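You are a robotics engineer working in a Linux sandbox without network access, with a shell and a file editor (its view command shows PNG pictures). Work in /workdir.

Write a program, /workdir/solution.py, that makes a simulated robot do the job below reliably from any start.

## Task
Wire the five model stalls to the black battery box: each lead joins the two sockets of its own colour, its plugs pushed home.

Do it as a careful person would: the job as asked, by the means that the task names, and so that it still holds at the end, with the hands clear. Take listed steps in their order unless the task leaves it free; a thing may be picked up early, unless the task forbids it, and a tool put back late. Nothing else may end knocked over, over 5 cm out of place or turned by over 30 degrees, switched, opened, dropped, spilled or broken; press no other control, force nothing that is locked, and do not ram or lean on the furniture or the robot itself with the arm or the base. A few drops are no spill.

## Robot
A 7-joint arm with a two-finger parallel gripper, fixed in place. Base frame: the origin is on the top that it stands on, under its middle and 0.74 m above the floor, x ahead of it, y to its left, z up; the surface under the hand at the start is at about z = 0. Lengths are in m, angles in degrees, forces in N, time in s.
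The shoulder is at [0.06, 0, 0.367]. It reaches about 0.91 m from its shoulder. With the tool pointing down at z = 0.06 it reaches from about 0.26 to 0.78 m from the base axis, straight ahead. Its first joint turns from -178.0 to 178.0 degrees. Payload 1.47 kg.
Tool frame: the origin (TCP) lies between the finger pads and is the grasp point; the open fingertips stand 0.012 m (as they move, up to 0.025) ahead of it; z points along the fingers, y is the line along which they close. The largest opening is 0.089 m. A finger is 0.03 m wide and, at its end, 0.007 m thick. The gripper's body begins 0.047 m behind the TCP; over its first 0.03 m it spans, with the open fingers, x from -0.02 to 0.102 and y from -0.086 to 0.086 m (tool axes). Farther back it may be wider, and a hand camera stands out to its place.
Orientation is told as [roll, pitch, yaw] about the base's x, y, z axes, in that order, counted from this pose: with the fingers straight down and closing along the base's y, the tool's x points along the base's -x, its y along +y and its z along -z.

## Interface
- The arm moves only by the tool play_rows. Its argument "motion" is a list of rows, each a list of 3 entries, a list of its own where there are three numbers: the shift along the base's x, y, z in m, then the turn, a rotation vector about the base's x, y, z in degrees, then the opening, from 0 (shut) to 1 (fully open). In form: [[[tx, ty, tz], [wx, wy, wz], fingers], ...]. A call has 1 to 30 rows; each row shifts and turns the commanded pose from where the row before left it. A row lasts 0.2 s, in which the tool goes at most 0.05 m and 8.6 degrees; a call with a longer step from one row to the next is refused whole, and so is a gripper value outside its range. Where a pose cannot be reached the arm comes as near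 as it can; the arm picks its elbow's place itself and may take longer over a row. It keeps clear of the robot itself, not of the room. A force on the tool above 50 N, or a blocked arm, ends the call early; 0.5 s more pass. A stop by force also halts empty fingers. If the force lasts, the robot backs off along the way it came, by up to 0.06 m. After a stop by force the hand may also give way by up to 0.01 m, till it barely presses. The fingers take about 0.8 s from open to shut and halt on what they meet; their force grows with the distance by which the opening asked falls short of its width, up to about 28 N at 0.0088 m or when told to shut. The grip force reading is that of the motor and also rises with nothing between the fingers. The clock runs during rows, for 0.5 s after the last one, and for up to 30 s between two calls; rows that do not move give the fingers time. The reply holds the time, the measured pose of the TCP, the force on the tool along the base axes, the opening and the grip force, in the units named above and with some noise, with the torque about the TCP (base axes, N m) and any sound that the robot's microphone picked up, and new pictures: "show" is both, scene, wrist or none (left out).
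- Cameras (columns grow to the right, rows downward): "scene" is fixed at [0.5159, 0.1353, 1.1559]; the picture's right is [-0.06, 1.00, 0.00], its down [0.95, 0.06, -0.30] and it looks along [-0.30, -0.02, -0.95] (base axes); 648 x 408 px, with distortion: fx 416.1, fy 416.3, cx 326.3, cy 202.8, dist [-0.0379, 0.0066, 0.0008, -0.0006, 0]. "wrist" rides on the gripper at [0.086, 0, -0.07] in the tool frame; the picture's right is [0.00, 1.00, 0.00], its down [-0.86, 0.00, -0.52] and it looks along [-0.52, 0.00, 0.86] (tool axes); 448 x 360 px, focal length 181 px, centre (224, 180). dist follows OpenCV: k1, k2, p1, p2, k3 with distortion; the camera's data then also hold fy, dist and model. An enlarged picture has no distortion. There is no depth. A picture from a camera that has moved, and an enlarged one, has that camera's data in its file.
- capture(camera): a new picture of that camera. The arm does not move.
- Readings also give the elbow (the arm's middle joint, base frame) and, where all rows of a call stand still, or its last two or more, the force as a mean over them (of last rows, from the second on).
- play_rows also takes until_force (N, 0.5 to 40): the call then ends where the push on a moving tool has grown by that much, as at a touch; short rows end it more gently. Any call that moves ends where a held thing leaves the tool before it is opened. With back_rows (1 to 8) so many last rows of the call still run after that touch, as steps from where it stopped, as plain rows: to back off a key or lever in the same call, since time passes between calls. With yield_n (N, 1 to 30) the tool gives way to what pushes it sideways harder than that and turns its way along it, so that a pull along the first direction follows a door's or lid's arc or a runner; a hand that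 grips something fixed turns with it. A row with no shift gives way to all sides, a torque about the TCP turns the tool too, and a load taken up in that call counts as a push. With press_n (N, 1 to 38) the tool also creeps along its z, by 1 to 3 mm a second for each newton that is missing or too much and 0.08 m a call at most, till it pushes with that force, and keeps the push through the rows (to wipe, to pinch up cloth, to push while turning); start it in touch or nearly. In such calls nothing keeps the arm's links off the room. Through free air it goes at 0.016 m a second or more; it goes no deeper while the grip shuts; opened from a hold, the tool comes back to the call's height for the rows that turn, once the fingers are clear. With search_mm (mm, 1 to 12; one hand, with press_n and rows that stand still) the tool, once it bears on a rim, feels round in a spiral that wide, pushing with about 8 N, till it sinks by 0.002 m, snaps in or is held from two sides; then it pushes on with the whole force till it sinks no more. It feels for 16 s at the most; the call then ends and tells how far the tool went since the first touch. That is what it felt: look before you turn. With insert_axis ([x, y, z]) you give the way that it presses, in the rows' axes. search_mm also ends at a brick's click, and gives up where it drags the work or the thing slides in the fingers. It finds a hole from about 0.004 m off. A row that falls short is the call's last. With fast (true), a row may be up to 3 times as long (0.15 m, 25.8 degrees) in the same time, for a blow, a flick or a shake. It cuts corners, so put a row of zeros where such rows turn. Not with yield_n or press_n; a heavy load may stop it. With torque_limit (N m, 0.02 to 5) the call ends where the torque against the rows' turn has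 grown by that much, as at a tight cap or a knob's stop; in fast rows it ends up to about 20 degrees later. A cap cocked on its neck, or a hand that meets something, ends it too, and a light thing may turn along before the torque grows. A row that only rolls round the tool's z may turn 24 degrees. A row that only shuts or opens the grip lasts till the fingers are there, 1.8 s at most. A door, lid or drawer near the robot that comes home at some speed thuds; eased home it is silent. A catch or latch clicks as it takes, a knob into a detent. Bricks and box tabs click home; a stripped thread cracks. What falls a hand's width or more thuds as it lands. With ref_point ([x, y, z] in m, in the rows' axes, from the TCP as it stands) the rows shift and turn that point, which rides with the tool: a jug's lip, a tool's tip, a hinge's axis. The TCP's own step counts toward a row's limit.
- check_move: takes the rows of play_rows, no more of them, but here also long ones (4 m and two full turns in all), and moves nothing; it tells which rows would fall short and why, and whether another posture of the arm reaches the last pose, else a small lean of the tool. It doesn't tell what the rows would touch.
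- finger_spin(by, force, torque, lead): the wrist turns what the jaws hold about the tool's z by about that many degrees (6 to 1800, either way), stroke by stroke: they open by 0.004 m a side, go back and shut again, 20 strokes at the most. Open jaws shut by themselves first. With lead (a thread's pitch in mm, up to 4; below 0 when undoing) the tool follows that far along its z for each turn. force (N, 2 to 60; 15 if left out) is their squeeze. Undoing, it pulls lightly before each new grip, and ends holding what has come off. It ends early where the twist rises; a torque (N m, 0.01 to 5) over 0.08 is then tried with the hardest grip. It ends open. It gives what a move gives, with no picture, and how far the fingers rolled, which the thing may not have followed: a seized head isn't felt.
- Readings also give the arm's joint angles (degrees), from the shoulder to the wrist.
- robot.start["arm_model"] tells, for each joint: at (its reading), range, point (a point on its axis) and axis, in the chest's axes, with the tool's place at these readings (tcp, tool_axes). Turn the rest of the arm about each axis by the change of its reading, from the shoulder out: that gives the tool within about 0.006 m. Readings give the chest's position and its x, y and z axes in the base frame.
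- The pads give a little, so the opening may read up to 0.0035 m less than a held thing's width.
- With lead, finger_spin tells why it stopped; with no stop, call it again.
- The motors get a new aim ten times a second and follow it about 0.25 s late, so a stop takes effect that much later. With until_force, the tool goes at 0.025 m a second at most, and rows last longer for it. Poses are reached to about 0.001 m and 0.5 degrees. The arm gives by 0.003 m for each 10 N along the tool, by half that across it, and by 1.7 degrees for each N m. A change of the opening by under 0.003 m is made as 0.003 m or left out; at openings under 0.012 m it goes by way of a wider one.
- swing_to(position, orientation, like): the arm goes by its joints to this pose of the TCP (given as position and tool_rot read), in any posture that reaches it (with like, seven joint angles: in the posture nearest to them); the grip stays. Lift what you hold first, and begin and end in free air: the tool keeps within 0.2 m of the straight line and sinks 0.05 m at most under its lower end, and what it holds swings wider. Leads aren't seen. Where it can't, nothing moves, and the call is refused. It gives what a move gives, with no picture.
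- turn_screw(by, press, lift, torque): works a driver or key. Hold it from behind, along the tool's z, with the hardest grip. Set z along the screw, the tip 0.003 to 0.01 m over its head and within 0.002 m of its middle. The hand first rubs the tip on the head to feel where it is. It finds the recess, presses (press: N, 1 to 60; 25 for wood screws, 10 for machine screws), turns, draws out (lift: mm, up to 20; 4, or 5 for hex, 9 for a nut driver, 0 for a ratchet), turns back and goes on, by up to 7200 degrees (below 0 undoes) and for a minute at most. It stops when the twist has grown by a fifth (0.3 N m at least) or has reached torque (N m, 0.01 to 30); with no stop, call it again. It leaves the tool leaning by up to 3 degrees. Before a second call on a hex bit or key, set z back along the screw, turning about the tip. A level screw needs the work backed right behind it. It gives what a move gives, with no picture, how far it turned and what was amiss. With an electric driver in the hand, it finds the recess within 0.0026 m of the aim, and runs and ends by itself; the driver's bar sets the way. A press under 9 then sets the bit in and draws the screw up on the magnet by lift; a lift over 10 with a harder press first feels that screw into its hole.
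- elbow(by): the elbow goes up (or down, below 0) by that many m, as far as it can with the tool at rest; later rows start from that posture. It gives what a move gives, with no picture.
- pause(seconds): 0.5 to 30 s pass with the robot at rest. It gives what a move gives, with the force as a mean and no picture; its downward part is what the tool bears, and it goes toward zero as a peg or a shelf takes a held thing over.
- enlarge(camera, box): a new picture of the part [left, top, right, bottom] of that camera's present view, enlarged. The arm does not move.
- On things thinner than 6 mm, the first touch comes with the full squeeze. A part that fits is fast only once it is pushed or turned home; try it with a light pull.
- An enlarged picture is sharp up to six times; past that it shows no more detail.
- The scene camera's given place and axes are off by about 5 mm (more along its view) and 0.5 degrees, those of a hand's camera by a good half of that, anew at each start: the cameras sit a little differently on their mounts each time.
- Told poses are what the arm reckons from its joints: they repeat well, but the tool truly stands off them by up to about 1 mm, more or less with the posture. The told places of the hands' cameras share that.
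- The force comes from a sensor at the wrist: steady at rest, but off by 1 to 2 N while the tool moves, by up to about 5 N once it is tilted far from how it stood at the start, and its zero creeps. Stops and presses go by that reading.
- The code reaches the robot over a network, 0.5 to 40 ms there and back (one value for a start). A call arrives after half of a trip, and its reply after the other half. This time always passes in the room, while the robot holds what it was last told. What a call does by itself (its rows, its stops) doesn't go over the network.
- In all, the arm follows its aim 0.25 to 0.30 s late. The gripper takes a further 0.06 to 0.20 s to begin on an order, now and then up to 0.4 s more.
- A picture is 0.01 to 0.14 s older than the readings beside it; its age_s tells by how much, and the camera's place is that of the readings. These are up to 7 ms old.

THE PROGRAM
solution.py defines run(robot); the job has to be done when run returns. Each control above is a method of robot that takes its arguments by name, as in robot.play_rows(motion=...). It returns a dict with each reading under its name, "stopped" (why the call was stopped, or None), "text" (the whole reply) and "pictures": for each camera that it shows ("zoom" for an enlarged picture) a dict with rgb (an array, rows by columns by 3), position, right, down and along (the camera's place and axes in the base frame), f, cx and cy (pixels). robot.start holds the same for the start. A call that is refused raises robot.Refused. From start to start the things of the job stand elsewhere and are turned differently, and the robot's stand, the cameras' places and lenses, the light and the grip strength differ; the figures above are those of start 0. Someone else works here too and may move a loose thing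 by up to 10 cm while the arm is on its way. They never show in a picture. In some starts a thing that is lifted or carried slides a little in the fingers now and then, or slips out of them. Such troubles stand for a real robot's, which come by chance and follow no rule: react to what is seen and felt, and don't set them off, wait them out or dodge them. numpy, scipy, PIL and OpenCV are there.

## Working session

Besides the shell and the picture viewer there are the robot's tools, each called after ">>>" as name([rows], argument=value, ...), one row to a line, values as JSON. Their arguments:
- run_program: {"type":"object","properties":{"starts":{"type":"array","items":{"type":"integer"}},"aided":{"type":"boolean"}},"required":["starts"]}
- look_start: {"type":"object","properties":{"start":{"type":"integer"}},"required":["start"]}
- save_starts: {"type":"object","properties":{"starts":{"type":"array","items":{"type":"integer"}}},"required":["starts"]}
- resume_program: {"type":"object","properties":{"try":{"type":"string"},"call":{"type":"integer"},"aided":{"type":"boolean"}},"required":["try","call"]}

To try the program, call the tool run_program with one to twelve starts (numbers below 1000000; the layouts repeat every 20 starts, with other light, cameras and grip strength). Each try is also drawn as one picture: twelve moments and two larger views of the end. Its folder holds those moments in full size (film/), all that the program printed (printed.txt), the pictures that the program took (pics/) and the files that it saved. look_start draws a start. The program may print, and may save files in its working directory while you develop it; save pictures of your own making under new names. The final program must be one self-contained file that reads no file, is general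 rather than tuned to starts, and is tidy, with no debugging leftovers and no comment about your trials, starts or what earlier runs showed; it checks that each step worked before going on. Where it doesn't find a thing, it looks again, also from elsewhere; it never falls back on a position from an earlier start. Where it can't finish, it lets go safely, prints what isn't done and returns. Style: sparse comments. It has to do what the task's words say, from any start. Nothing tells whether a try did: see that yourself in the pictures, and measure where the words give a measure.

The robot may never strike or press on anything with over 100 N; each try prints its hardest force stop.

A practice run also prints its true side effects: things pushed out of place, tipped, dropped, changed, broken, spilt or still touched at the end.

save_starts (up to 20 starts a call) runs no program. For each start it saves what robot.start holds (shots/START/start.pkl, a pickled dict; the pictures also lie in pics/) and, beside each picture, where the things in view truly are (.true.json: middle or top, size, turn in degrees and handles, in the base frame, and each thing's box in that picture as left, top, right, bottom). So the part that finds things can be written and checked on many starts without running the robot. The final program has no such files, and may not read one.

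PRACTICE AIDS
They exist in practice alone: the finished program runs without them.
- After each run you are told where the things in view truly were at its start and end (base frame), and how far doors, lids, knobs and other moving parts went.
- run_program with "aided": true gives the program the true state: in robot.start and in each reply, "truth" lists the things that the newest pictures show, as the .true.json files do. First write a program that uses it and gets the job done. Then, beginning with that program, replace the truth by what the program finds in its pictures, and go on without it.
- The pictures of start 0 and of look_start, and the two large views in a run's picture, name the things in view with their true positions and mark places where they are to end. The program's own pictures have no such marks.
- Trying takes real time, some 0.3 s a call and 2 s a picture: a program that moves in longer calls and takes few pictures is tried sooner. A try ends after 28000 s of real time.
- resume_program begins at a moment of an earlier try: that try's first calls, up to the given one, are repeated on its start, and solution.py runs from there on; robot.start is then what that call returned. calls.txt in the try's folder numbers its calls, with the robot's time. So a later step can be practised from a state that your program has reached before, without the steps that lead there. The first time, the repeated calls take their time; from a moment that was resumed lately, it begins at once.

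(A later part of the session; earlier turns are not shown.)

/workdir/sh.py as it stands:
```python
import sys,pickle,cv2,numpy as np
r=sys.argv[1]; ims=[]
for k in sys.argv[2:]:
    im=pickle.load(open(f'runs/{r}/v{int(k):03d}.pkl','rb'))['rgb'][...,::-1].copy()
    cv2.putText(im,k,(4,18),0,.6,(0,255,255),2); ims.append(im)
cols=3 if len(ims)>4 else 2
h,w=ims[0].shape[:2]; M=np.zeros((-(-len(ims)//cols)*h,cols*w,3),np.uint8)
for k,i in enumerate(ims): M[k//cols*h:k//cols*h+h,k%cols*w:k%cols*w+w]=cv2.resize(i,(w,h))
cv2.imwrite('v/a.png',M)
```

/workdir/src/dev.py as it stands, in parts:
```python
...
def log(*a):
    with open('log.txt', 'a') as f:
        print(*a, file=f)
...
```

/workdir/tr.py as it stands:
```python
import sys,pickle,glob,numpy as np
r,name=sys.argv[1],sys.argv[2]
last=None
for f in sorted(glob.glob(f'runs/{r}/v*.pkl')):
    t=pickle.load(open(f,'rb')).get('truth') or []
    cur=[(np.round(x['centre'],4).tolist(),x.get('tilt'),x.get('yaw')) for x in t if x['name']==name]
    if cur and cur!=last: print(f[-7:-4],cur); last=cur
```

```bash
cd /workdir && for s in 3 6; do echo == $s; awk '/# pic 21$/{f=1} f{print} /# pic 27$/{exit}' runs/014_start$s/log.txt | cut -c1-170 | grep -v "^grasp"; done; echo == 7;  awk '/# pic 47$/{f=1} f{print} /# pic 52$/{exit}' runs/014_start7/log.txt | cut -c1-170 | grep -v "^grasp"
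```

```text
== 3
  # pic 21
sight [-0.3  0.3  0. ] 0 0.95 err[0.3 0.8 0. ]mm 0deg
  # 61 play_  82.7 [0.3357, -0.2436, 0.0488] [-41  23   0 144 -55  19 136] 0.0255 [-0.2, -0.5, 0.3]  
  # 62 play_ {'until_force': 3} 84.4 [0.3363, -0.2432, 0.0422] [-40  24   0 144 -56  18 137] 0.0255 [-0.2, -0.1, 0.8]  stopped in row 6: the force on the tool changed by 
  # 63 play_  85.2 [0.3363, -0.2431, 0.0431] [-40  24   0 144 -56  18 137] 0.0255 [-0.2, 0.1, 0.3]  
touch True [0.  0.2 0.8]
  # 64 play_  86.3 [0.3362, -0.243, 0.0431] [-40  24   0 144 -56  18 137] 0.0118 [-0.1, 0.2, 0.6]  
  # pic 22
  held gripped [-7.1  0.4 22. ] 75 world [ 0.3365 -0.2418  0.02  ] pic 22
shifts 30.0 [(array([ 0.133, -0.336,  0.006]), -120, -15, 3, 3.8)]
  # 67 play_  90.4 [0.1313, -0.3386, 0.1905] [-61 -15 -16 160 -33  27  72] 0.0 [0.0, 0.4, 0.0] thud stopped in row 17: the held thing left the tool; the commanded pose is
STUCK the yellow plug slipped out of the fingers
  # 68 play_  91.6 [0.1313, -0.3384, 0.1906] [-61 -15 -16 160 -33  27  72] 0.02 [-0.1, 0.3, 0.1]  
  # 69 play_  92.5 [0.1312, -0.338, 0.2509] [-58 -26 -15 157 -27  41  66] 0.02 [-0.2, -0.1, 0.3]  
===== yellow 92.5
  # 70 swing  93.8 [0.0981, -0.3476, 0.2704] [-82 -19  -2 146  -1  53  82] 0.02 [-0.3, 0.3, 0.4]  
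  # 71 play_  95.5 [0.119, -0.4248, 0.2703] [-80  -4  -2 131   0  52  83] 0.0888 [0.0, 0.3, 0.0]  
  # pic 23
  # 73 play_  97.5 [0.0778, -0.2697, 0.2692] [-88 -38   2 160   1  58  78] 0.0888 [0.0, 0.1, 0.2]  
  # pic 24
plugs yellow [(array([ 0.193, -0.244,  0.013]), -172, -15, 0.87, 'err[ 1.8 -0.1  2.6]mm 7deg'), (array([ 0.222, -0.089,  0.079]), 135, 6, 0.68, 'err[ 82.7 -29.1  22.9]mm 
carries 8 [(-100, 71, 2.5, 0.1), (-95, 76, 2.6, 0.2)]
carries 8 [(115, 286, 5.6, 0.0), (120, 291, 5.7, 0.0)]
carries 8 [(120, 291, 6.0, 0.0), (125, 296, 6.1, 0.0)]
direct 4.58953961262285
plan 8 True 42.0 [-41.  24.  -4. 146. -41.  39. 166.]
  # 75 swing  101.1 [0.205, -0.2419, 0.2498] [-42 -13   2 146 -25  73 145] 0.0888 [0.3, 0.2, 0.7]  
  # 76 play_  102.6 [0.2058, -0.2422, 0.102] [-42  12  -1 149 -36  48 159] 0.0255 [0.7, 0.5, 0.6]  
  # pic 25
sight [-1.1 -0.2  0. ] 2 0.95 err[ 0.7 -0.2  2.6]mm 6deg
  # 78 play_  104.3 [0.2001, -0.2509, 0.0728] [-43  17  -3 148 -40  42 160] 0.0252 [-0.8, -1.1, 1.0]  stopped in row 5: the force on the tool passed its limit at 61 N (th
STUCK the hand was stopped over the plug
  # 79 play_  105.3 [0.2, -0.2508, 0.0727] [-43  17  -3 148 -40  42 160] 0.0204 [0.4, 0.2, 0.4]  
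  # 80 play_  107.0 [0.2002, -0.251, 0.2504] [-40 -14  -1 146 -27  72 142] 0.0204 [0.1, 0.3, 0.2]  
===== yellow 107.0
  # 81 swing  108.9 [0.1838, -0.2108, 0.2704] [-98 -54  36 162  30  70 169] 0.0204 [-0.2, 0.2, 0.1]  
  # 82 play_  110.1 [0.1061, -0.2316, 0.2701] [-109  -53   29  164   25   68  154] 0.0888 [0.4, 0.4, -0.4]  
  # pic 26
  # 84 play_  111.7 [0.2612, -0.1902, 0.2695] [-105  -62   54  154   47   79  170] 0.0888 [-0.4, 0.0, 0.3]  
  # pic 27
== 6
  # pic 21
sight [-0.6  0.2  0. ] 0 0.96 err[ 1.7  0.4 -0.9]mm 3deg
  # 60 play_  85.1 [0.2637, -0.2877, 0.0485] [-55  22   2 146 -47  22 144] 0.0257 [-0.1, -0.2, 0.0]  
  # 61 play_ {'until_force': 3} 86.8 [0.2638, -0.2879, 0.0422] [-54  23   1 145 -48  21 145] 0.0257 [-0.2, 0.5, 0.6]  stopped in row 6: the force on the tool changed by a
  # 62 play_  87.6 [0.2638, -0.2878, 0.0433] [-54  23   1 145 -48  21 145] 0.0257 [0.1, 0.1, 0.2]  
touch True [0.3 0.6 1. ]
  # 63 play_  88.8 [0.2637, -0.2878, 0.0432] [-54  23   1 145 -48  21 145] 0.0121 [-0.1, 0.1, 0.2]  
  # pic 22
  held gripped [-6.3  0.1 21.4] 72 world [ 0.2641 -0.2875  0.0209] pic 22
shifts 30.0 [(array([ 0.097, -0.329,  0.006]), -128, -15, 22, 4.1)]
  # 66 play_  94.2 [0.0944, -0.3316, 0.0383] [ -74   24  -15  147 -103    4  144] 0.0121 [0.7, -0.2, 0.0]  
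  # 67 play_ {'until_force': 2.5} 96.0 [0.0953, -0.3318, 0.0292] [ -76   26  -13  145 -108    5  150] 0.0121 [1.3, 0.1, 0.2]  stopped in row 7: the force on the tool chan
  # 68 play_  96.8 [0.0952, -0.3319, 0.0292] [ -76   26  -13  145 -108    5  150] 0.0121 [1.3, 0.1, 0.3]  
  # 69 play_  98.2 [0.0948, -0.332, 0.0296] [ -76   26  -13  145 -108    5  150] 0.0133 [0.0, 0.4, -0.1]  
  # 70 play_  101.0 [0.1059, -0.3179, 0.0274] [-107   57   45  153 -121  100  175] 0.0133 [0.1, 0.3, -0.3]  
  # pic 23
  held tilted [-16.3  -1.5  10.8] 23 world [ 0.1063 -0.3197  0.0079] pic 23
  # pic 24
sight [ 9.6 11.5  7.2] -4 0.0 err[-0.   1.9  5.3]mm 7deg
STUCK the yellow plug is no longer where it was seen
  # 73 play_  102.1 [0.1059, -0.3177, 0.0272] [-106   56   45  153 -121  100  175] 0.0201 [0.0, 0.1, -0.7]  
  # 74 play_  104.0 [0.1058, -0.3169, 0.2501] [-167   49  121  169  -94  100  140] 0.0201 [-0.1, -0.1, -0.7]  
===== yellow 104.0
  # 75 swing  107.6 [0.0641, -0.3386, 0.2702] [-88 -22  -1 148  -1  53  76] 0.0201 [0.4, 0.0, -0.1]  
  # 76 play_  108.8 [0.0852, -0.4153, 0.2697] [-86  -6  -1 133   0  53  78] 0.0887 [0.3, 0.5, -0.4]  
  # pic 25
  # 78 play_  110.6 [0.043, -0.2602, 0.2694] [-90 -40  -4 161  -3  59  73] 0.0887 [0.4, 0.2, 0.7]  
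  # pic 26
plugs yellow [(array([ 0.108, -0.32 ,  0.009]), -134, -6, 0.92, 'err[2.1 0.1 1.3]mm 2deg'), (array([ 0.231, -0.26 ,  0.032]), 7, 14, 0.57, 'err[124.6  59.9  24.3]mm 40deg
carries 8 [(-100, 34, 2.7, 0.0), (-105, 29, 3.0, 0.0)]
carries 8 [(-100, 34, 2.9, 0.1), (-105, 29, 4.4, 0.0)]
carries 8 [(-100, 34, 2.4, 0.2), (-105, 29, 2.8, 0.1)]
direct 4.280149943777689
plan 8 True 30.0 [-112.   57.   52.  152. -115.   98.  173.]
  # 80 swing  115.1 [0.1204, -0.3074, 0.2509] [-164   46  122  163  -83   97  142] 0.0887 [-0.1, 0.2, -0.4]  
  # 81 play_  116.7 [0.12, -0.307, 0.0909] [-116   40   62  158 -104   87  170] 0.0257 [0.0, 0.0, 0.0]  
  # pic 27
== 7
  # pic 47
  # 166 play_  230.5 [0.4865, -0.1493, 0.2696] [ -4   1 -16 126   0  53  -4] 0.0888 [0.3, -0.3, -0.4]  
  # pic 48
plugs green [(array([ 0.473, -0.073,  0.007]), 6, -2, 0.96, 'err[-0.3 -0.1 -0. ]mm 2deg')]
direct 11.0
plan 4 False 60.0 [ -10.   31.   -0.  135.  152.   17. -166.]
  # 168 swing  233.3 [0.4696, -0.073, 0.2497] [-32 -17  26 156  55  16 -62] 0.0888 [1.3, -0.4, -0.9]  
  # 169 play_  235.0 [0.4696, -0.0733, 0.0891] [ -12   19    4  139  143    9 -156] 0.0255 [1.0, -0.8, -1.0]  
  # pic 49
sight [0.3 0.  0. ] 0 0.96 err[ 0.  -0.1 -1. ]mm 1deg
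  # 171 play_  236.3 [0.4699, -0.0734, 0.0372] [   2   29  -10  137  145   19 -156] 0.0255 [1.2, -0.8, -0.8]  
  # 172 play_ {'until_force': 3} 238.1 [0.4697, -0.0729, 0.0292] [   5   31  -13  137  145   20 -154] 0.0255 [1.2, -0.5, -0.6]  stopped in row 6: the force on the tool ch
  # 173 play_  238.8 [0.4699, -0.0728, 0.0304] [   5   31  -13  137  145   20 -154] 0.0255 [1.1, -0.7, -1.1]  
touch True [0.1 0.7 1. ]
  # 174 play_  240.0 [0.4699, -0.0728, 0.0303] [   5   31  -13  137  145   20 -154] 0.012 [1.2, -1.0, -1.0]  
  # pic 50
  held gripped [-7.7  0.6 23.6] 60 world [ 0.475  -0.0729  0.006 ] pic 50
shifts 30.0 [(array([0.474, 0.286, 0.006]), 74, 30, 69, 3.7)]
  # 177 play_  246.9 [0.4733, 0.2834, 0.1299] [  14   21   20  132   69   14 -109] 0.012 [0.2, -0.5, -0.5]  
  # 178 play_  248.1 [0.4761, 0.2794, 0.0399] [   6   40   29  123   89    4 -137] 0.012 [0.7, -6.4, 2.9]  
  # 179 play_ {'until_force': 2.5} 249.6 [0.4759, 0.2752, 0.0325] [   6   42   28  122   90    3 -139] 0.012 [0.4, -3.1, 1.5]  stopped in row 5: the force on the tool cha
  # 180 play_  250.3 [0.476, 0.2752, 0.0325] [   6   42   28  122   90    3 -139] 0.012 [0.6, -3.3, 1.5]  
  # 181 play_  251.6 [0.476, 0.2776, 0.0338] [   6   41   28  122   89    4 -138] 0.0129 [0.0, -0.2, -0.6]  
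  # 182 play_  253.3 [0.4794, 0.2918, 0.0531] [   0   40   29  123  112   19 -166] 0.0129 [-0.2, -0.3, -0.6]  stopped in row 6: the force on the tool passed its limit at 
STUCK the hand was stopped as it tilted
  # 183 play_  254.2 [0.4789, 0.2956, 0.0547] [  -2   41   28  124  113   23 -169] 0.02 [0.1, -0.3, -0.3]  
  # 184 play_  256.0 [0.4786, 0.295, 0.2516] [  -7    4   35  136   84   31 -121] 0.02 [0.0, -0.6, -0.7]  
  # 185 play_  256.9 [0.5049, 0.3113, 0.2818] [  -6    6   35  130   76   31 -112] 0.02 [0.2, -0.5, -0.3]  
===== green 256.9
  # 186 swing  259.1 [0.483, 0.3196, 0.2698] [ 38  15  -1 108   0  57 -38] 0.02 [0.2, -0.4, -0.3]  
  # 187 play_  260.2 [0.4053, 0.3392, 0.2705] [ 42   6   3 119  -1  55 -30] 0.0888 [0.6, -0.7, -0.5]  
  # pic 51
  # 189 play_  262.6 [0.5593, 0.2987, 0.2695] [ 32  24  -2  94   0  61 -44] 0.0888 [0.6, -0.4, -0.4]  
  # pic 52
```

View /workdir/runs/014_start9/film.png

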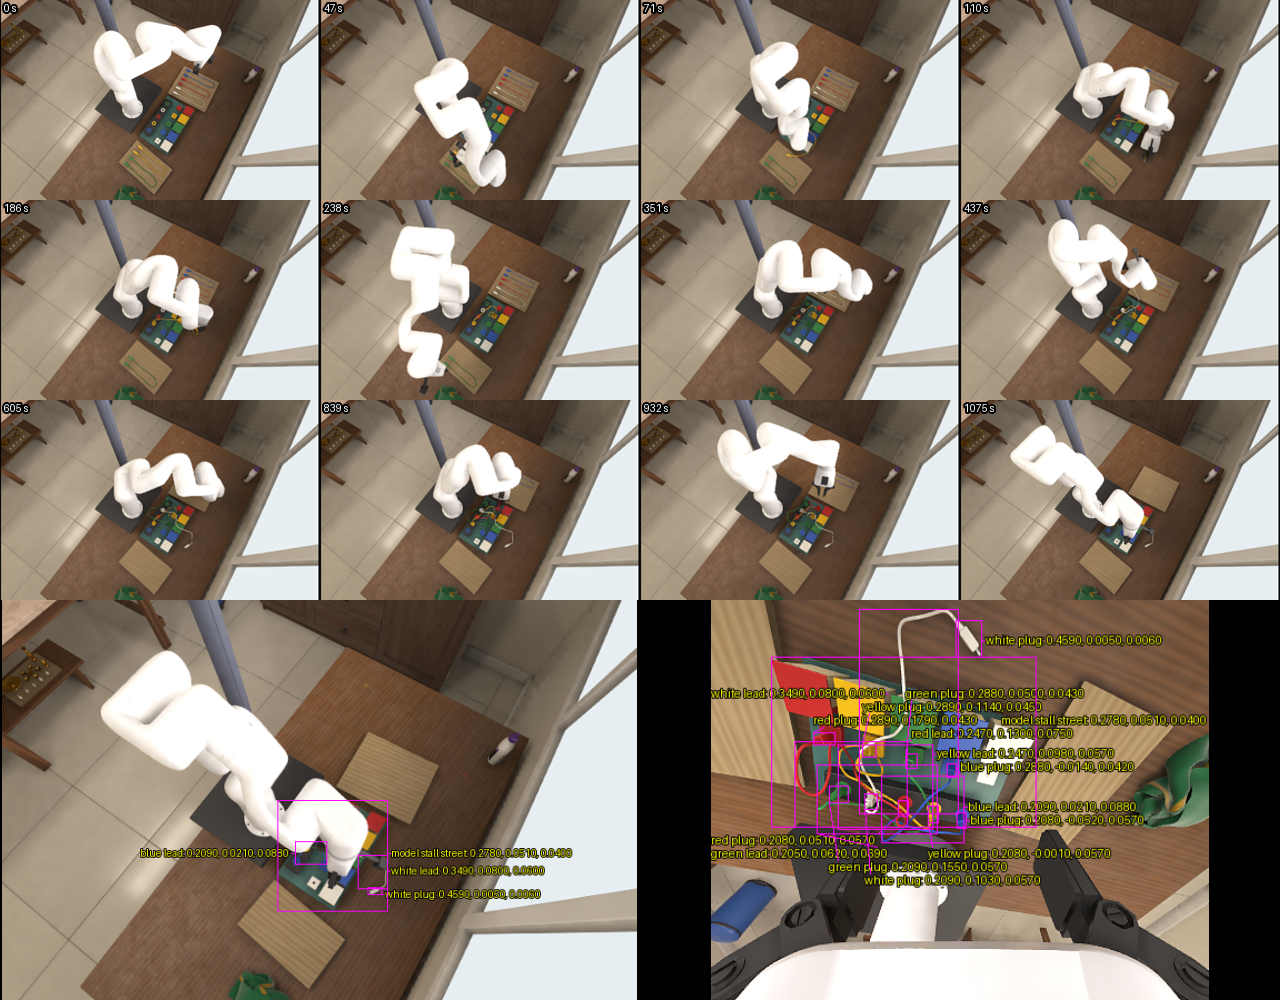

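```bash
cd /workdir && python3 sh.py 014_start3 19 20 23 24 25 26; python3 tr.py 014_start3 'yellow plug' | head -12 | cut -c1-200; cat runs/014_start3/printed.txt | tail -30 | cut -c1-400
```

```text
000 [([0.221, -0.219, 0.02], 90, -92.0), ([0.22, -0.261, 0.02], 90, -92.0)]
014 [([0.208, -0.06, 0.171], 0, 25.0), ([0.287, -0.237, 0.024], 85, -60.0)]
016 [([0.208, -0.061, 0.115], 0, 24.0), ([0.285, -0.237, 0.024], 81, -61.0)]
017 [([0.208, -0.061, 0.072], 0, 25.0), ([0.284, -0.235, 0.022], 80, -64.0)]
018 [([0.209, -0.06, 0.056], 0, 25.0), ([0.284, -0.235, 0.022], 83, -64.0)]
019 [([0.208, -0.059, 0.057], 3, 24.0), ([0.338, -0.241, 0.02], 90, -33.0)]
022 [([0.208, -0.059, 0.057], 3, 24.0), ([0.337, -0.241, 0.02], 90, -33.0)]
023 [([0.139, -0.06, 0.057], 5, -10.0), ([0.192, -0.244, 0.011], 69, -79.0)]
025 [([0.139, -0.06, 0.057], 4, -10.0), ([0.192, -0.244, 0.011], 69, -79.0)]
031 [([0.139, -0.06, 0.057], 3, -10.0), ([0.192, -0.244, 0.011], 69, -79.0)]
037 [([0.139, -0.06, 0.056], 3, -10.0), ([0.192, -0.244, 0.011], 69, -79.0)]
040 [([0.139, -0.06, 0.056], 2, -10.0), ([0.192, -0.244, 0.011], 69, -79.0)]
the yellow plug slipped out of the fingers
the hand was stopped over the plug
there is no room round the plug
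the yellow plug lies out of the fingers' reach
the hand was stopped over the socket
the green plug lies out of the fingers' reach
the green plug lies out of the fingers' reach
the green plug lies out of the fingers' reach
the white plug did not go home
the white plug sprang away
the white plug did not go home
the white plug sprang away
the hand was stopped as it tilted
the fingers missed the plug
the red plug lies out of the fingers' reach
the fingers missed the plug
the red plug did not go home
the red plug did not go home
the red plug did not go home
the arm finds no way with the red plug
the red plug did not go home
the red plug sprang away
the hand was stopped over the socket
the blue plug lies out of the fingers' reach
the blue plug lies out of the fingers' reach
the blue plug lies out of the fingers' reach
seated 1
```

View /workdir/v/a.png

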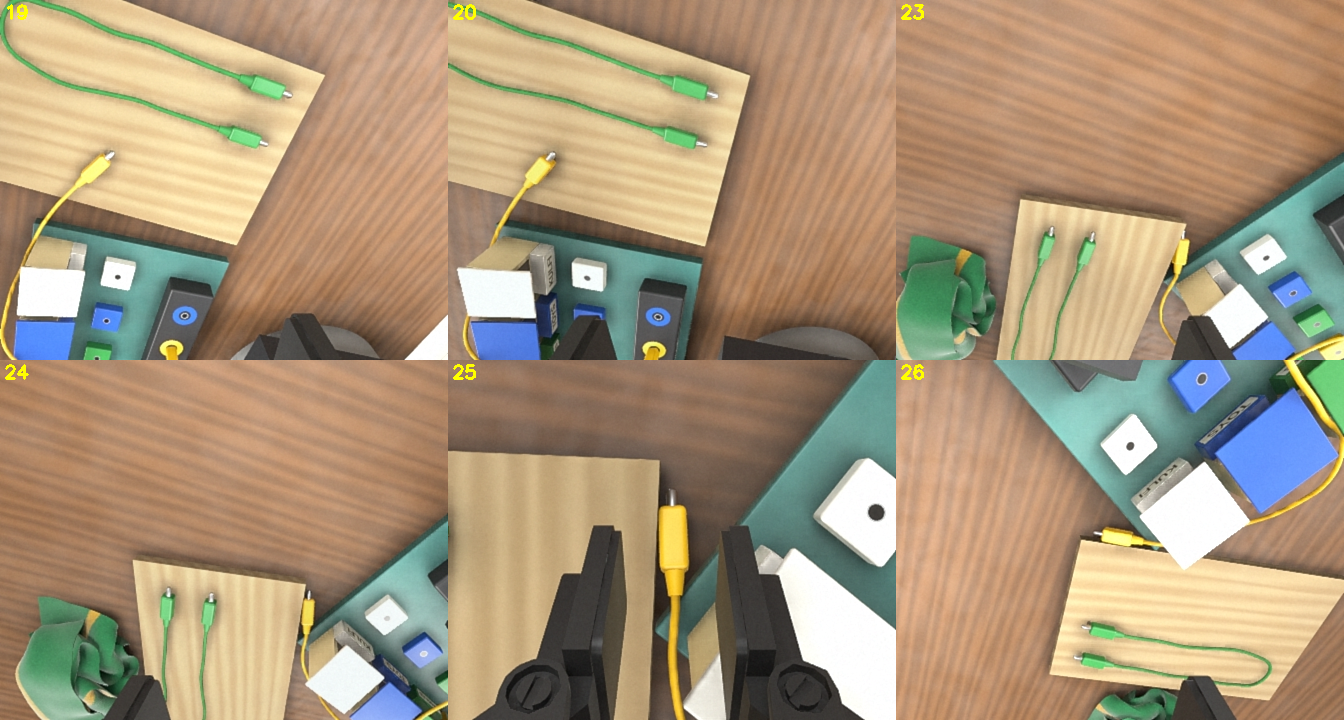

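```bash
cd /workdir && grep -E "=====|pic|held pushed" runs/014_start4/log.txt | awk '/=====/{printf "\n%s: ",$2} /# pic/{printf "%s ",$3} /held pushed/{printf "(pushed) "}'; echo; grep -E "=====|pic|held pushed" runs/014_start9/log.txt | awk '/=====/{printf "\n%s: ",$2} /# pic/{printf "%s ",$3} /held pushed/{printf "(pushed) "}'; ls runs/014_start4/film
```

```text
0 1 2 3 4 5 6 7 8 9 
yellow: 10 11 12 13 14 15 16 17 18 (pushed) 
yellow: 19 20 21 22 23 24 25 26 27 (pushed) 
green: 28 29 30 31 32 33 34 35 36 (pushed) 
green: 37 38 39 40 41 42 43 44 45 (pushed) 
white: 46 47 48 49 50 51 52 53 54 (pushed) 
white: 55 56 57 58 59 60 
white: 61 62 
white: 63 64 65 
white: 66 67 68 69 70 71 
red: 72 73 74 75 76 77 78 79 80 (pushed) 
red: 81 82 83 84 85 86 87 88 89 (pushed) 90 91 
red: 92 93 94 95 96 97 98 99 100 (pushed) 101 102 
red: 103 104 105 106 107 108 109 110 111 (pushed) 112 113 
red: 114 115 
blue: 116 117 118 119 120 121 122 123 124 (pushed) 
blue: 125 126 127 128 129 130 
blue: 131 132 133 134 135 136 137 138 139 (pushed) 140 141 
blue: 142 143 144 145 146 147 148 149 150 (pushed) 151 152 
0 1 2 3 4 5 6 7 8 9 
yellow: 10 11 12 13 14 15 16 17 18 (pushed) 
yellow: 19 20 21 22 23 24 25 26 27 28 29 30 31 32 33 (pushed) 34 35 
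yellow: 36 37 38 39 40 41 42 43 44 45 46 47 48 (pushed) 
green: 49 50 51 52 53 54 55 56 57 (pushed) 
green: 58 59 60 61 62 63 64 65 66 (pushed) 
white: 67 68 69 70 71 72 73 74 75 (pushed) 
white: 76 77 78 79 80 81 82 83 
white: 84 85 86 87 88 89 90 91 92 (pushed) 
white: 93 94 95 96 97 98 99 100 101 (pushed) 102 103 
white: 104 105 106 107 108 109 
red: 110 111 112 113 114 115 116 117 118 (pushed) 
red: 119 120 121 122 123 124 125 126 127 (pushed) 
red: 128 129 130 131 132 133 134 135 136 (pushed) 137 138 139 140 141 142 143 144 145 (pushed) 146 147 148 149 150 151 152 153 154 (pushed) 155 156 157 
red: 158 159 160 
red: 161 162 163 164 165 166 167 168 169 (pushed) 
blue: 170 171 172 173 174 175 176 177 178 (pushed) 
blue: 179 180 181 182 183 184 185 
blue: 186 187 188 189 190 191 192 193 194 (pushed) 195 196 00_0s.png
01_31s.png
02_73s.png
03_100s.png
04_153s.png
05_191s.png
06_253s.png
07_315s.png
08_393s.png
09_488s.png
10_645s.png
11_762s.png
```

```bash
cd /workdir && python3 sh.py 014_start4 32 41 50 76 85 120 && cp v/a.png v/b.png && python3 sh.py 014_start9 53 62 71 114 123 174
```

```text
(no output)
```

View /workdir/v/b.png

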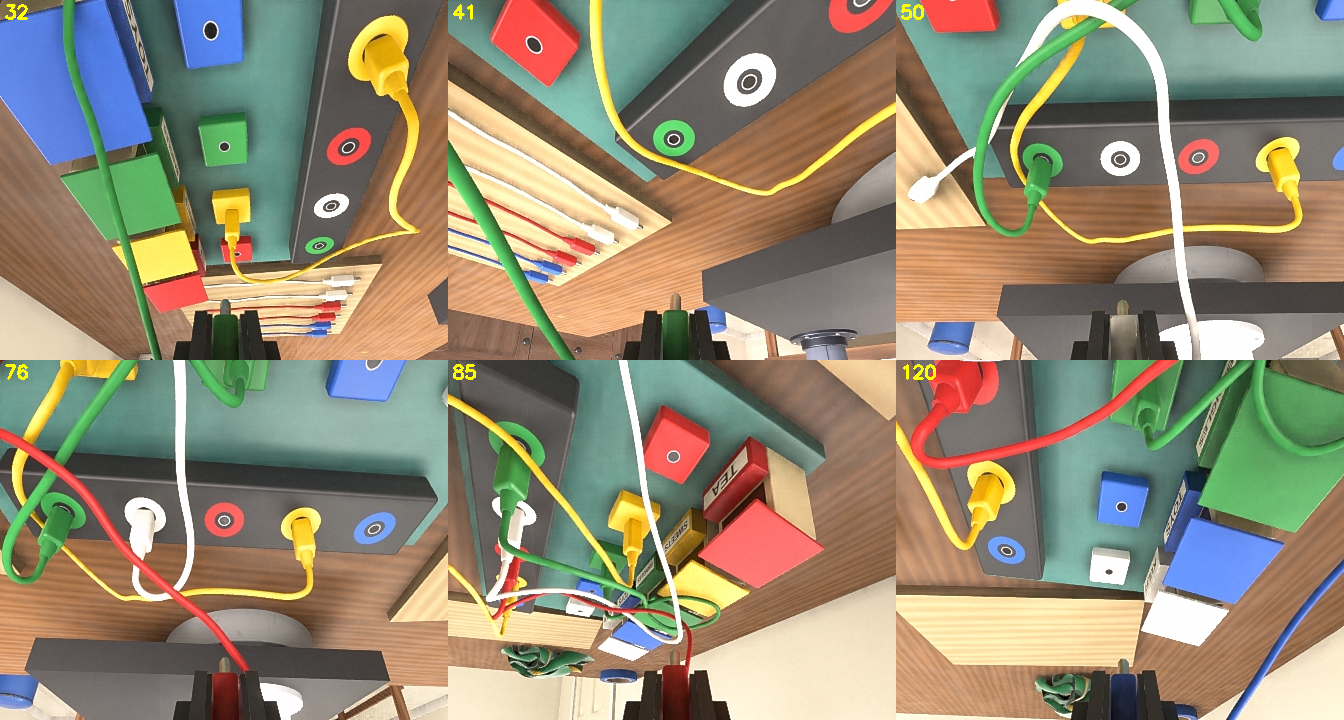

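View /workdir/v/a.png

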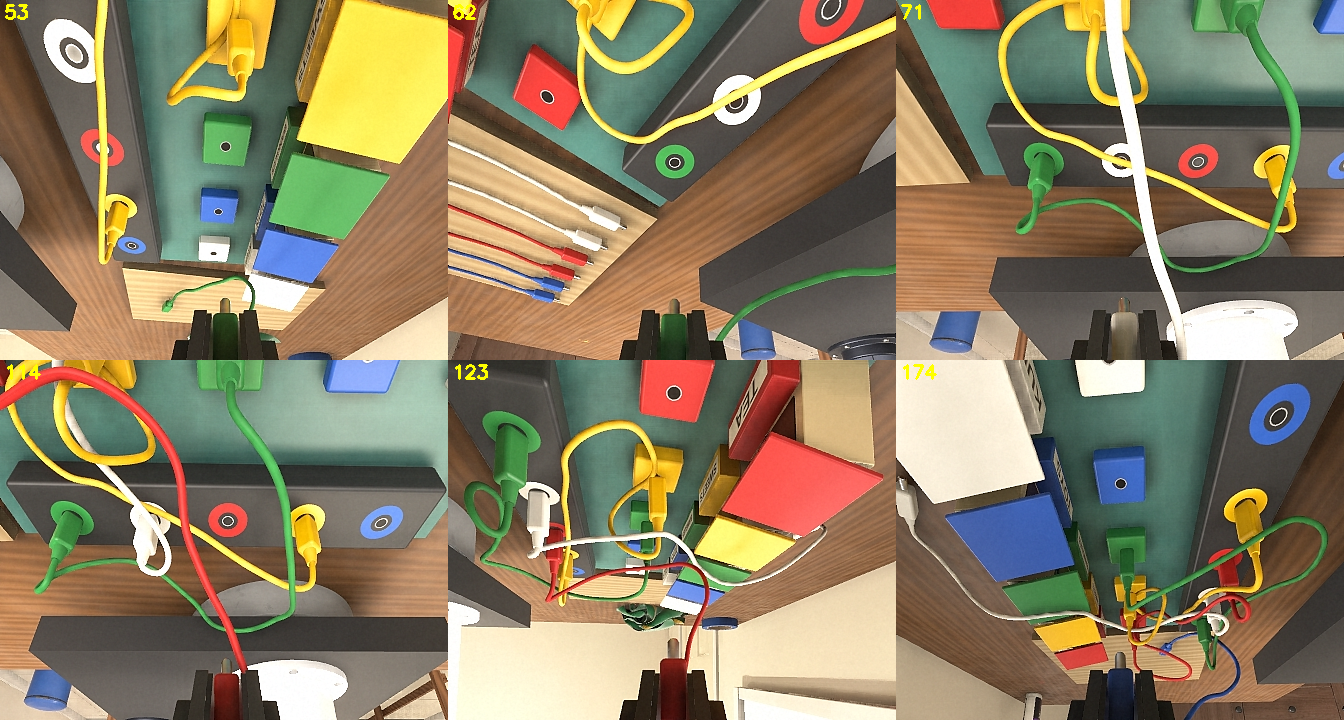

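```bash
cd /workdir && cat > ins.py <<'EOF'
import sys,glob,re
for d in sorted(glob.glob(f'runs/{sys.argv[1]}_*'),key=lambda d:int(d.split('start')[1])):
    L=open(d+'/log.txt').read().splitlines(); cur=None; n=0
    for i,l in enumerate(L):
        if l.startswith('====='): col=l.split()[1]
        if l.startswith('plan '): pl=' '.join(l.split()[1:4])
        if 'held gripped' in l or 'held regripped' in l: g=re.search(r'(\[.*?\] -?\d+)',l).group(1)
        if 'held prepush' in l: p=re.search(r'(\[.*?\] -?\d+)',l).group(1); seq=[]
        if l.startswith(('contact','search','push')): seq.append(l.split()[0][0]+re.search(r'(-?[\d.]+) *\]',l).group(1)+('*' if 'snap' in l else ''))
        if 'held pushed' in l:
            n+=1
            if n<=int(sys.argv[2]): print(d[-2:],col[:3],pl,'|',g,'|',p,'|',' '.join(seq),'|',re.search(r'(\[.*?\] -?\d+)',l).group(1),l.split()[-3], 'pic',l.split()[-1])
EOF
python3 ins.py 014 8 | grep -E "^(t1|t2|t4|t8|t9|12)" | sed 's/  */ /g'
```

```text
t1 yel 1 True 30.0 | [-6.9 0.8 28.8] 30 | [-6.7 0.1 28.7] 31 | c-1.8 s-9.* p-9.1* | [-7.1 -0.6 28.2] 39 ] pic 18
t1 yel 8 True 42.0 | [-5.9 -0.5 32.1] 44 | [-5.1 0.4 32.4] 45 | c1.5 s-5.8 p-6.4 p-7.5 p-13.8* p-13.9* | [-6.5 0.3 27.3] 49 0.042] pic 27
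t1 gre 7 True 30.0 | [-8.3 0.3 26.8] 30 | [-7.1 0.1 27.8] 32 | c-3.3 p-8.9* p-8.8* | [-6.8 0.4 27.7] 32 0.041] pic 36
t1 gre 4 True 30.0 | [-8.1 0.6 27.4] 30 | [-7.4 -0. 27.7] 30 | c-3.1 p-8.2* p-8.2* | [-7. -0.8 28.6] 31 0.055] pic 45
t1 whi 3 True 48.0 | [-1.8 0.8 30.7] 48 | [-2.2 -0.7 30.5] 49 | c-0.3 s-5.8 p-12.* p-12.2* | [-2.6 -0.5 28.3] 52 0.055] pic 54
t1 red 2 True 30.0 | [-7. 0.4 28.3] 30 | [-7.3 -0.5 27.5] 31 | c1.3 s-8.7 p-8.7 p-8.7 p-9.1 | [-7.4 0.1 27.8] 34 ] pic 71
t1 red 2 True 30.0 | [-8. 0.1 26.8] 16 | [-7.6 -0.4 26.5] 43 | c-0.3 s-0.5 p-0.7 p-2.9 p-14.6 | [-13.2 0.1 20.7] 85 0.0575] pic 80
t1 red 2 True 30.0 | [-7.2 0.2 28.2] 24 | [-6. -0.5 28.9] 36 | c2.1 s1.7 p1.8 p1.3 p-15. | [-11.2 -0.2 19.5] 81 0.0574] pic 89
t2 yel 1 True 30.0 | [-7.8 -0. 27.3] 30 | [-7.9 -0. 27.3] 31 | c0.3 s-10.4* p-10.6* | [-8. -0.1 26.6] 38 ] pic 18
t2 gre 7 True 30.0 | [-7.4 0.5 27.6] 30 | [-7.3 0.3 28.4] 31 | c-3.5 p-8.6* p-8.6* | [-7.7 -0.2 28.3] 31 0.041] pic 35
t2 gre 4 True 42.0 | [-3.8 -0.2 29.9] 42 | [-3.5 1. 29.5] 43 | c-3.8 p-9.1* p-9.1* | [-3.8 0.5 30.1] 44 0.055] pic 44
t2 whi 3 True 42.0 | [-4.3 -0. 29.2] 42 | [-4.7 -0.7 29. ] 43 | c-1. s-6.2 p-10.* p-10.5* | [-5. -0.2 28.6] 47 0.056] pic 53
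t2 red 2 True 30.0 | [-7.7 -0.1 27.9] 30 | [-7.8 -0.4 28.4] 31 | c0.7 s-0. p-1.7 p-5.4 p-13.7 | [-11.7 -0.1 21.3] 79 0.0583] pic 80
t2 red 2 False 75.0 | [-5.8 -0.4 31.6] 30 | [-5.3 0.2 31.5] 29 | c4.8 s2.5 p1.5 p-7.7 p-16.1 | [-15.2 0.3 24.6] -30 0.0545] pic 96
t2 blu 6 True 30.0 | [-7.8 0.2 27.6] 30 | [-7.2 -0.1 27.5] 31 | c-1.2 s-4.6 p-7.4 p-9.6* p-9.7* | [-7.7 -0.1 26.3] 33 0.042] pic 116
t2 blu 0 True 30.0 | [-12.4 0.6 30.7] 31 | [-12.5 0.1 31.2] 31 | c-1.9 s-9.6 p-13.8 p-14.5 p-14.6 | [-17.4 -0.3 20.3] 66 0.0622] pic 125
t4 yel 1 True 30.0 | [-7.7 -0.1 27.9] 30 | [-7.8 0.3 27.6] 30 | c-3.4 p-8.7* p-8.8* | [-7.4 -0.4 28.1] 31 0.055] pic 18
t4 yel 8 True 36.0 | [-5.5 -0.8 29.7] 36 | [-5.5 0.1 29.6] 36 | c0.3 s-6.2 p-11.* p-11.2* | [-5.9 -0.5 26.5] 39 ] pic 27
t4 gre 7 True 30.0 | [-7.5 0.5 28.1] 30 | [-7.7 -0.2 28.3] 31 | c-3. p-8.* p-7.9* | [-7.3 -0.3 28.9] 31 0.041] pic 36
t4 gre 4 True 36.0 | [-5.3 0.3 29.9] 36 | [-5.3 0.5 29.6] 37 | c-3.6 p-8.1* p-8.3* | [-5.4 0.3 29.7] 36 0.055] pic 45
t4 whi 3 True 30.0 | [-7.4 -0.6 28. ] 30 | [-7.9 0.1 28. ] 30 | c-3.4 p-8.6* p-8.6* | [-7.8 0. 28.4] 30 0.055] pic 54
t4 red 2 True 30.0 | [-6.8 0.1 29.5] 30 | [-7.5 0.3 29.6] 30 | c2.4 s-2.2 p-5.4* p-7.5* p-7.6* | [-6.9 -0.4 28.3] 33 0.056] pic 80
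t4 red 9 True 42.0 | [-2.8 -0.2 28.3] 32 | [-2.2 -0.5 28.5] 52 | c0.2 s-4.5 p-6.4 p-13.7 p-21.9 | [-10.4 -0.5 19.9] 101 0.0405] pic 89
t4 red 9 True 36.0 | [-4.7 0.5 27.3] -63 | [-4.8 0.5 29. ] 36 | c0.4 s-5. p-4.2 p-5.1 p-14. | [-10.3 -0.2 22.9] 39 0.0451] pic 100
t8 yel 1 True 30.0 | [-7.2 -0.2 28. ] 30 | [-7.4 0. 28.3] 31 | c1.1 s-4.2 p-8.6* p-8.5* | [-7.5 -0.4 28.8] 32 0.055] pic 18
t8 yel 8 False 110.0 | [-1.4 -1.9 34. ] 38 | [-1.9 -1.5 34.3] 21 | c8.2 s2.2 p-1.3* p-1.5* | [-0.9 -0. 31.4] 27 ] pic 31
t8 gre 7 True 30.0 | [-6.9 0.1 28.4] 30 | [-6.9 -0.2 28.7] 30 | c-2.6 p-7.6* p-7.6* | [-7. -0.1 28.1] 33 0.042] pic 40
t8 gre 4 True 42.0 | [-3.1 -0.6 30.5] 42 | [-3.5 0.1 31.1] 43 | c1.1 s-7.6* p-8.8* p-9.1* | [-1.9 0.2 29.8] 47 0.055] pic 49
t8 whi 3 True 30.0 | [-7.1 0.3 28.4] 30 | [-6.5 0.1 28.3] 30 | c2. s1.3 p0.9 p0.8 p-13.3 | [-12.3 -0.3 20.3] 75 0.0593] pic 58
t8 red 2 True 30.0 | [-6.7 0.6 28.7] 30 | [-6.7 -0. 29.1] 31 | c2.6 s1.9 p1.7 p1.7 p-3.4 | [-10.9 0.3 23.8] 45 ] pic 75
t8 red 2 True 30.0 | [-4.1 -0.4 22.8] 4 | [-3.2 0.4 21.9] 55 | c-4.1 p-4.2 p-5. p-13.1 | [-5.1 -0.1 17.9] 79 0.0583] pic 84
t8 red 2 True 30.0 | [-7. -0.5 28.4] 30 | [-7.4 0. 28.3] 30 | c1.9 s1.4 p1.3 p1.2 p0.3 | [-7.9 0.3 27.4] 36 ] pic 97
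t9 yel 1 True 30.0 | [-6.5 -0.2 30.1] 30 | [-6.5 -0.7 30. ] 30 | c3.2 s-3.9 p-6.4* p-6.5* | [-5.4 0. 30. ] 33 0.055] pic 18
t9 yel 8 False 75.0 | [-5.7 0.1 31.8] 30 | [-5. 0.2 32. ] 30 | c5.9 s-0.3 p-1.6 p-1.9 p-17.9 | [-11.6 -0.6 19.4] 81 0.0414] pic 33
t9 yel 8 False 90.0 | [-8.1 0.8 27.1] 30 | [-8.4 0. 26.5] 30 | c-0.2 s-4.9 p-5.4 p-10.2* p-10.2* | [-8.4 -0.1 26.1] 31 0.042] pic 48
t9 gre 7 True 30.0 | [-7.1 0.2 28.4] 30 | [-7.2 -0.4 28.6] 30 | c1.8 s-3. p-4.3 p-8.4* p-8.5* | [-7.3 -0.1 28. ] 36 ] pic 57
t9 gre 4 True 30.0 | [-7.2 0.2 28.2] 30 | [-7.2 0.3 28.8] 30 | c-0.5 s-3.7 p-4.5 p-9.2* p-9.3* | [-7.8 0.2 27.6] 33 0.056] pic 66
t9 whi 3 True 30.0 | [-6.6 0.1 29.5] 30 | [-6.9 -0.2 29.3] 31 | c0.8 s-6.5* p-7.9* p-8.* | [-7.5 -0.4 29.3] 32 0.055] pic 75
t9 whi 5 True 30.0 | [-5.8 -0.3 27. ] 24 | [-6.3 -0.5 27.7] 36 | c0.2 s-3.7 p-3.8 p-4. p-15. | [-11.2 0.4 18.5] 46 ] pic 92
t9 whi 5 True 42.0 | [-3.9 0.1 29.7] 26 | [-3.9 0.3 30.1] 57 | c0.5 s-8.7 p-8.8 p-9.2 p-13.3 | [-7.7 -0.2 28.1] 81 0.0422] pic 101
12 yel 1 True 30.0 | [-7.5 0.1 28.3] 30 | [-6.9 0. 28.1] 32 | c0.8 s-4.6 p-8.6* p-8.7* | [-6.6 0.1 26.8] 33 0.056] pic 18
12 gre 7 True 30.0 | [-7.4 -0.7 28.1] 30 | [-7.2 0.8 27.6] 31 | c-0.8 s-4.3 p-5. p-9.1* p-9.3* | [-8. -0.2 27.1] 37 ] pic 35
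12 gre 4 True 42.0 | [-3.3 -0.3 30.4] 42 | [-2.4 -0.1 31.8] 43 | c-0.5 s-4.2 p-5.4 p-8.4* p-8.6* | [-4.1 0.1 29.6] 47 ] pic 44
12 whi 3 True 30.0 | [-7.3 -0. 27.9] 30 | [-7.2 0.1 28. ] 31 | c-2.8 p-8.4* p-8.4* | [-7.3 -0.7 27.3] 33 0.056] pic 53
12 red 2 False 75.0 | [-7.5 1.5 27.6] 30 | [-6.7 0.2 27.8] 30 | c2. s1.2 p1.2 p1.2 p0.8 | [-7.4 -0.7 27.5] 30 ] pic 92
12 red 2 False 75.0 | [-5.1 0.5 26.1] -77 | [-3.9 0.3 27.7] 30 | c7.9 s1. p0.8 p0.2 p-8.2 | [-7.8 0.9 23. ] 33 0.0612] pic 101
12 blu 6 True 30.0 | [-6.9 0.9 28.5] 30 | [-6.7 0.7 28.5] 30 | c1.9 s0.6 p1.2 p0.8 p-0. | [-7.9 0.3 25.9] 34 ] pic 116
12 blu 6 True 30.0 | [-4.9 -1. 26.6] 17 | [-3.7 -0.2 28.4] 42 | c2.3 s-1.2 p-6.4 p-6.7 p-12. | [-4.2 -0.4 23.1] 34 0.041] pic 125
```

```bash
cd /workdir
cat build.py; python3 - <<'EOF'
import pickle
s=pickle.load(open('/workdir/shots/0/start.pkl','rb'))
print(s['arm_model']['range'])
import numpy as np
print(np.round(s['arm_model']['point'],3), np.round(s['arm_model']['axis'],2), s['arm_model']['tcp'], s['arm_model']['at'])
EOF
```

```text
import sys
final='final' in sys.argv
names=open('order.txt').read().split()
s=''.join(open(f'src/{n}.py').read() for n in names)
if final: s=''.join(l for l in s.splitlines(True) if '# DEV' not in l)
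else: s+=open('src/dev.py').read()
for a in sys.argv[1:]:
    if a.endswith('.py'): s+=open(a).read()
open('solution.py','w').write(s); compile(s,'solution.py','exec'); print(len(s.splitlines()),'lines')
[[-175.0, 175.0], [-116.0, 118.0], [-175.0, 175.0], [-3.0, 181.0], [-175.0, 175.0], [-95.0, 178.0], [-175.0, 175.0]]
[[0.06  0.    0.   ]
 [0.06  0.    0.   ]
 [0.069 0.011 0.293]
 [0.097 0.056 0.29 ]
 [0.276 0.346 0.206]
 [0.276 0.346 0.206]
 [0.316 0.41  0.109]] [[ 0.    0.    1.  ]
 [-0.79  0.62  0.  ]
 [ 0.03  0.04  1.  ]
 [-0.85  0.53  0.01]
 [ 0.47  0.76 -0.45]
 [-0.85  0.53  0.  ]
 [-0.    0.   -1.  ]] [0.3163, 0.4103, -0.0404] [52.02, 2.82, 6.09, 113.74, -0.32, 63.47, -121.77]
```

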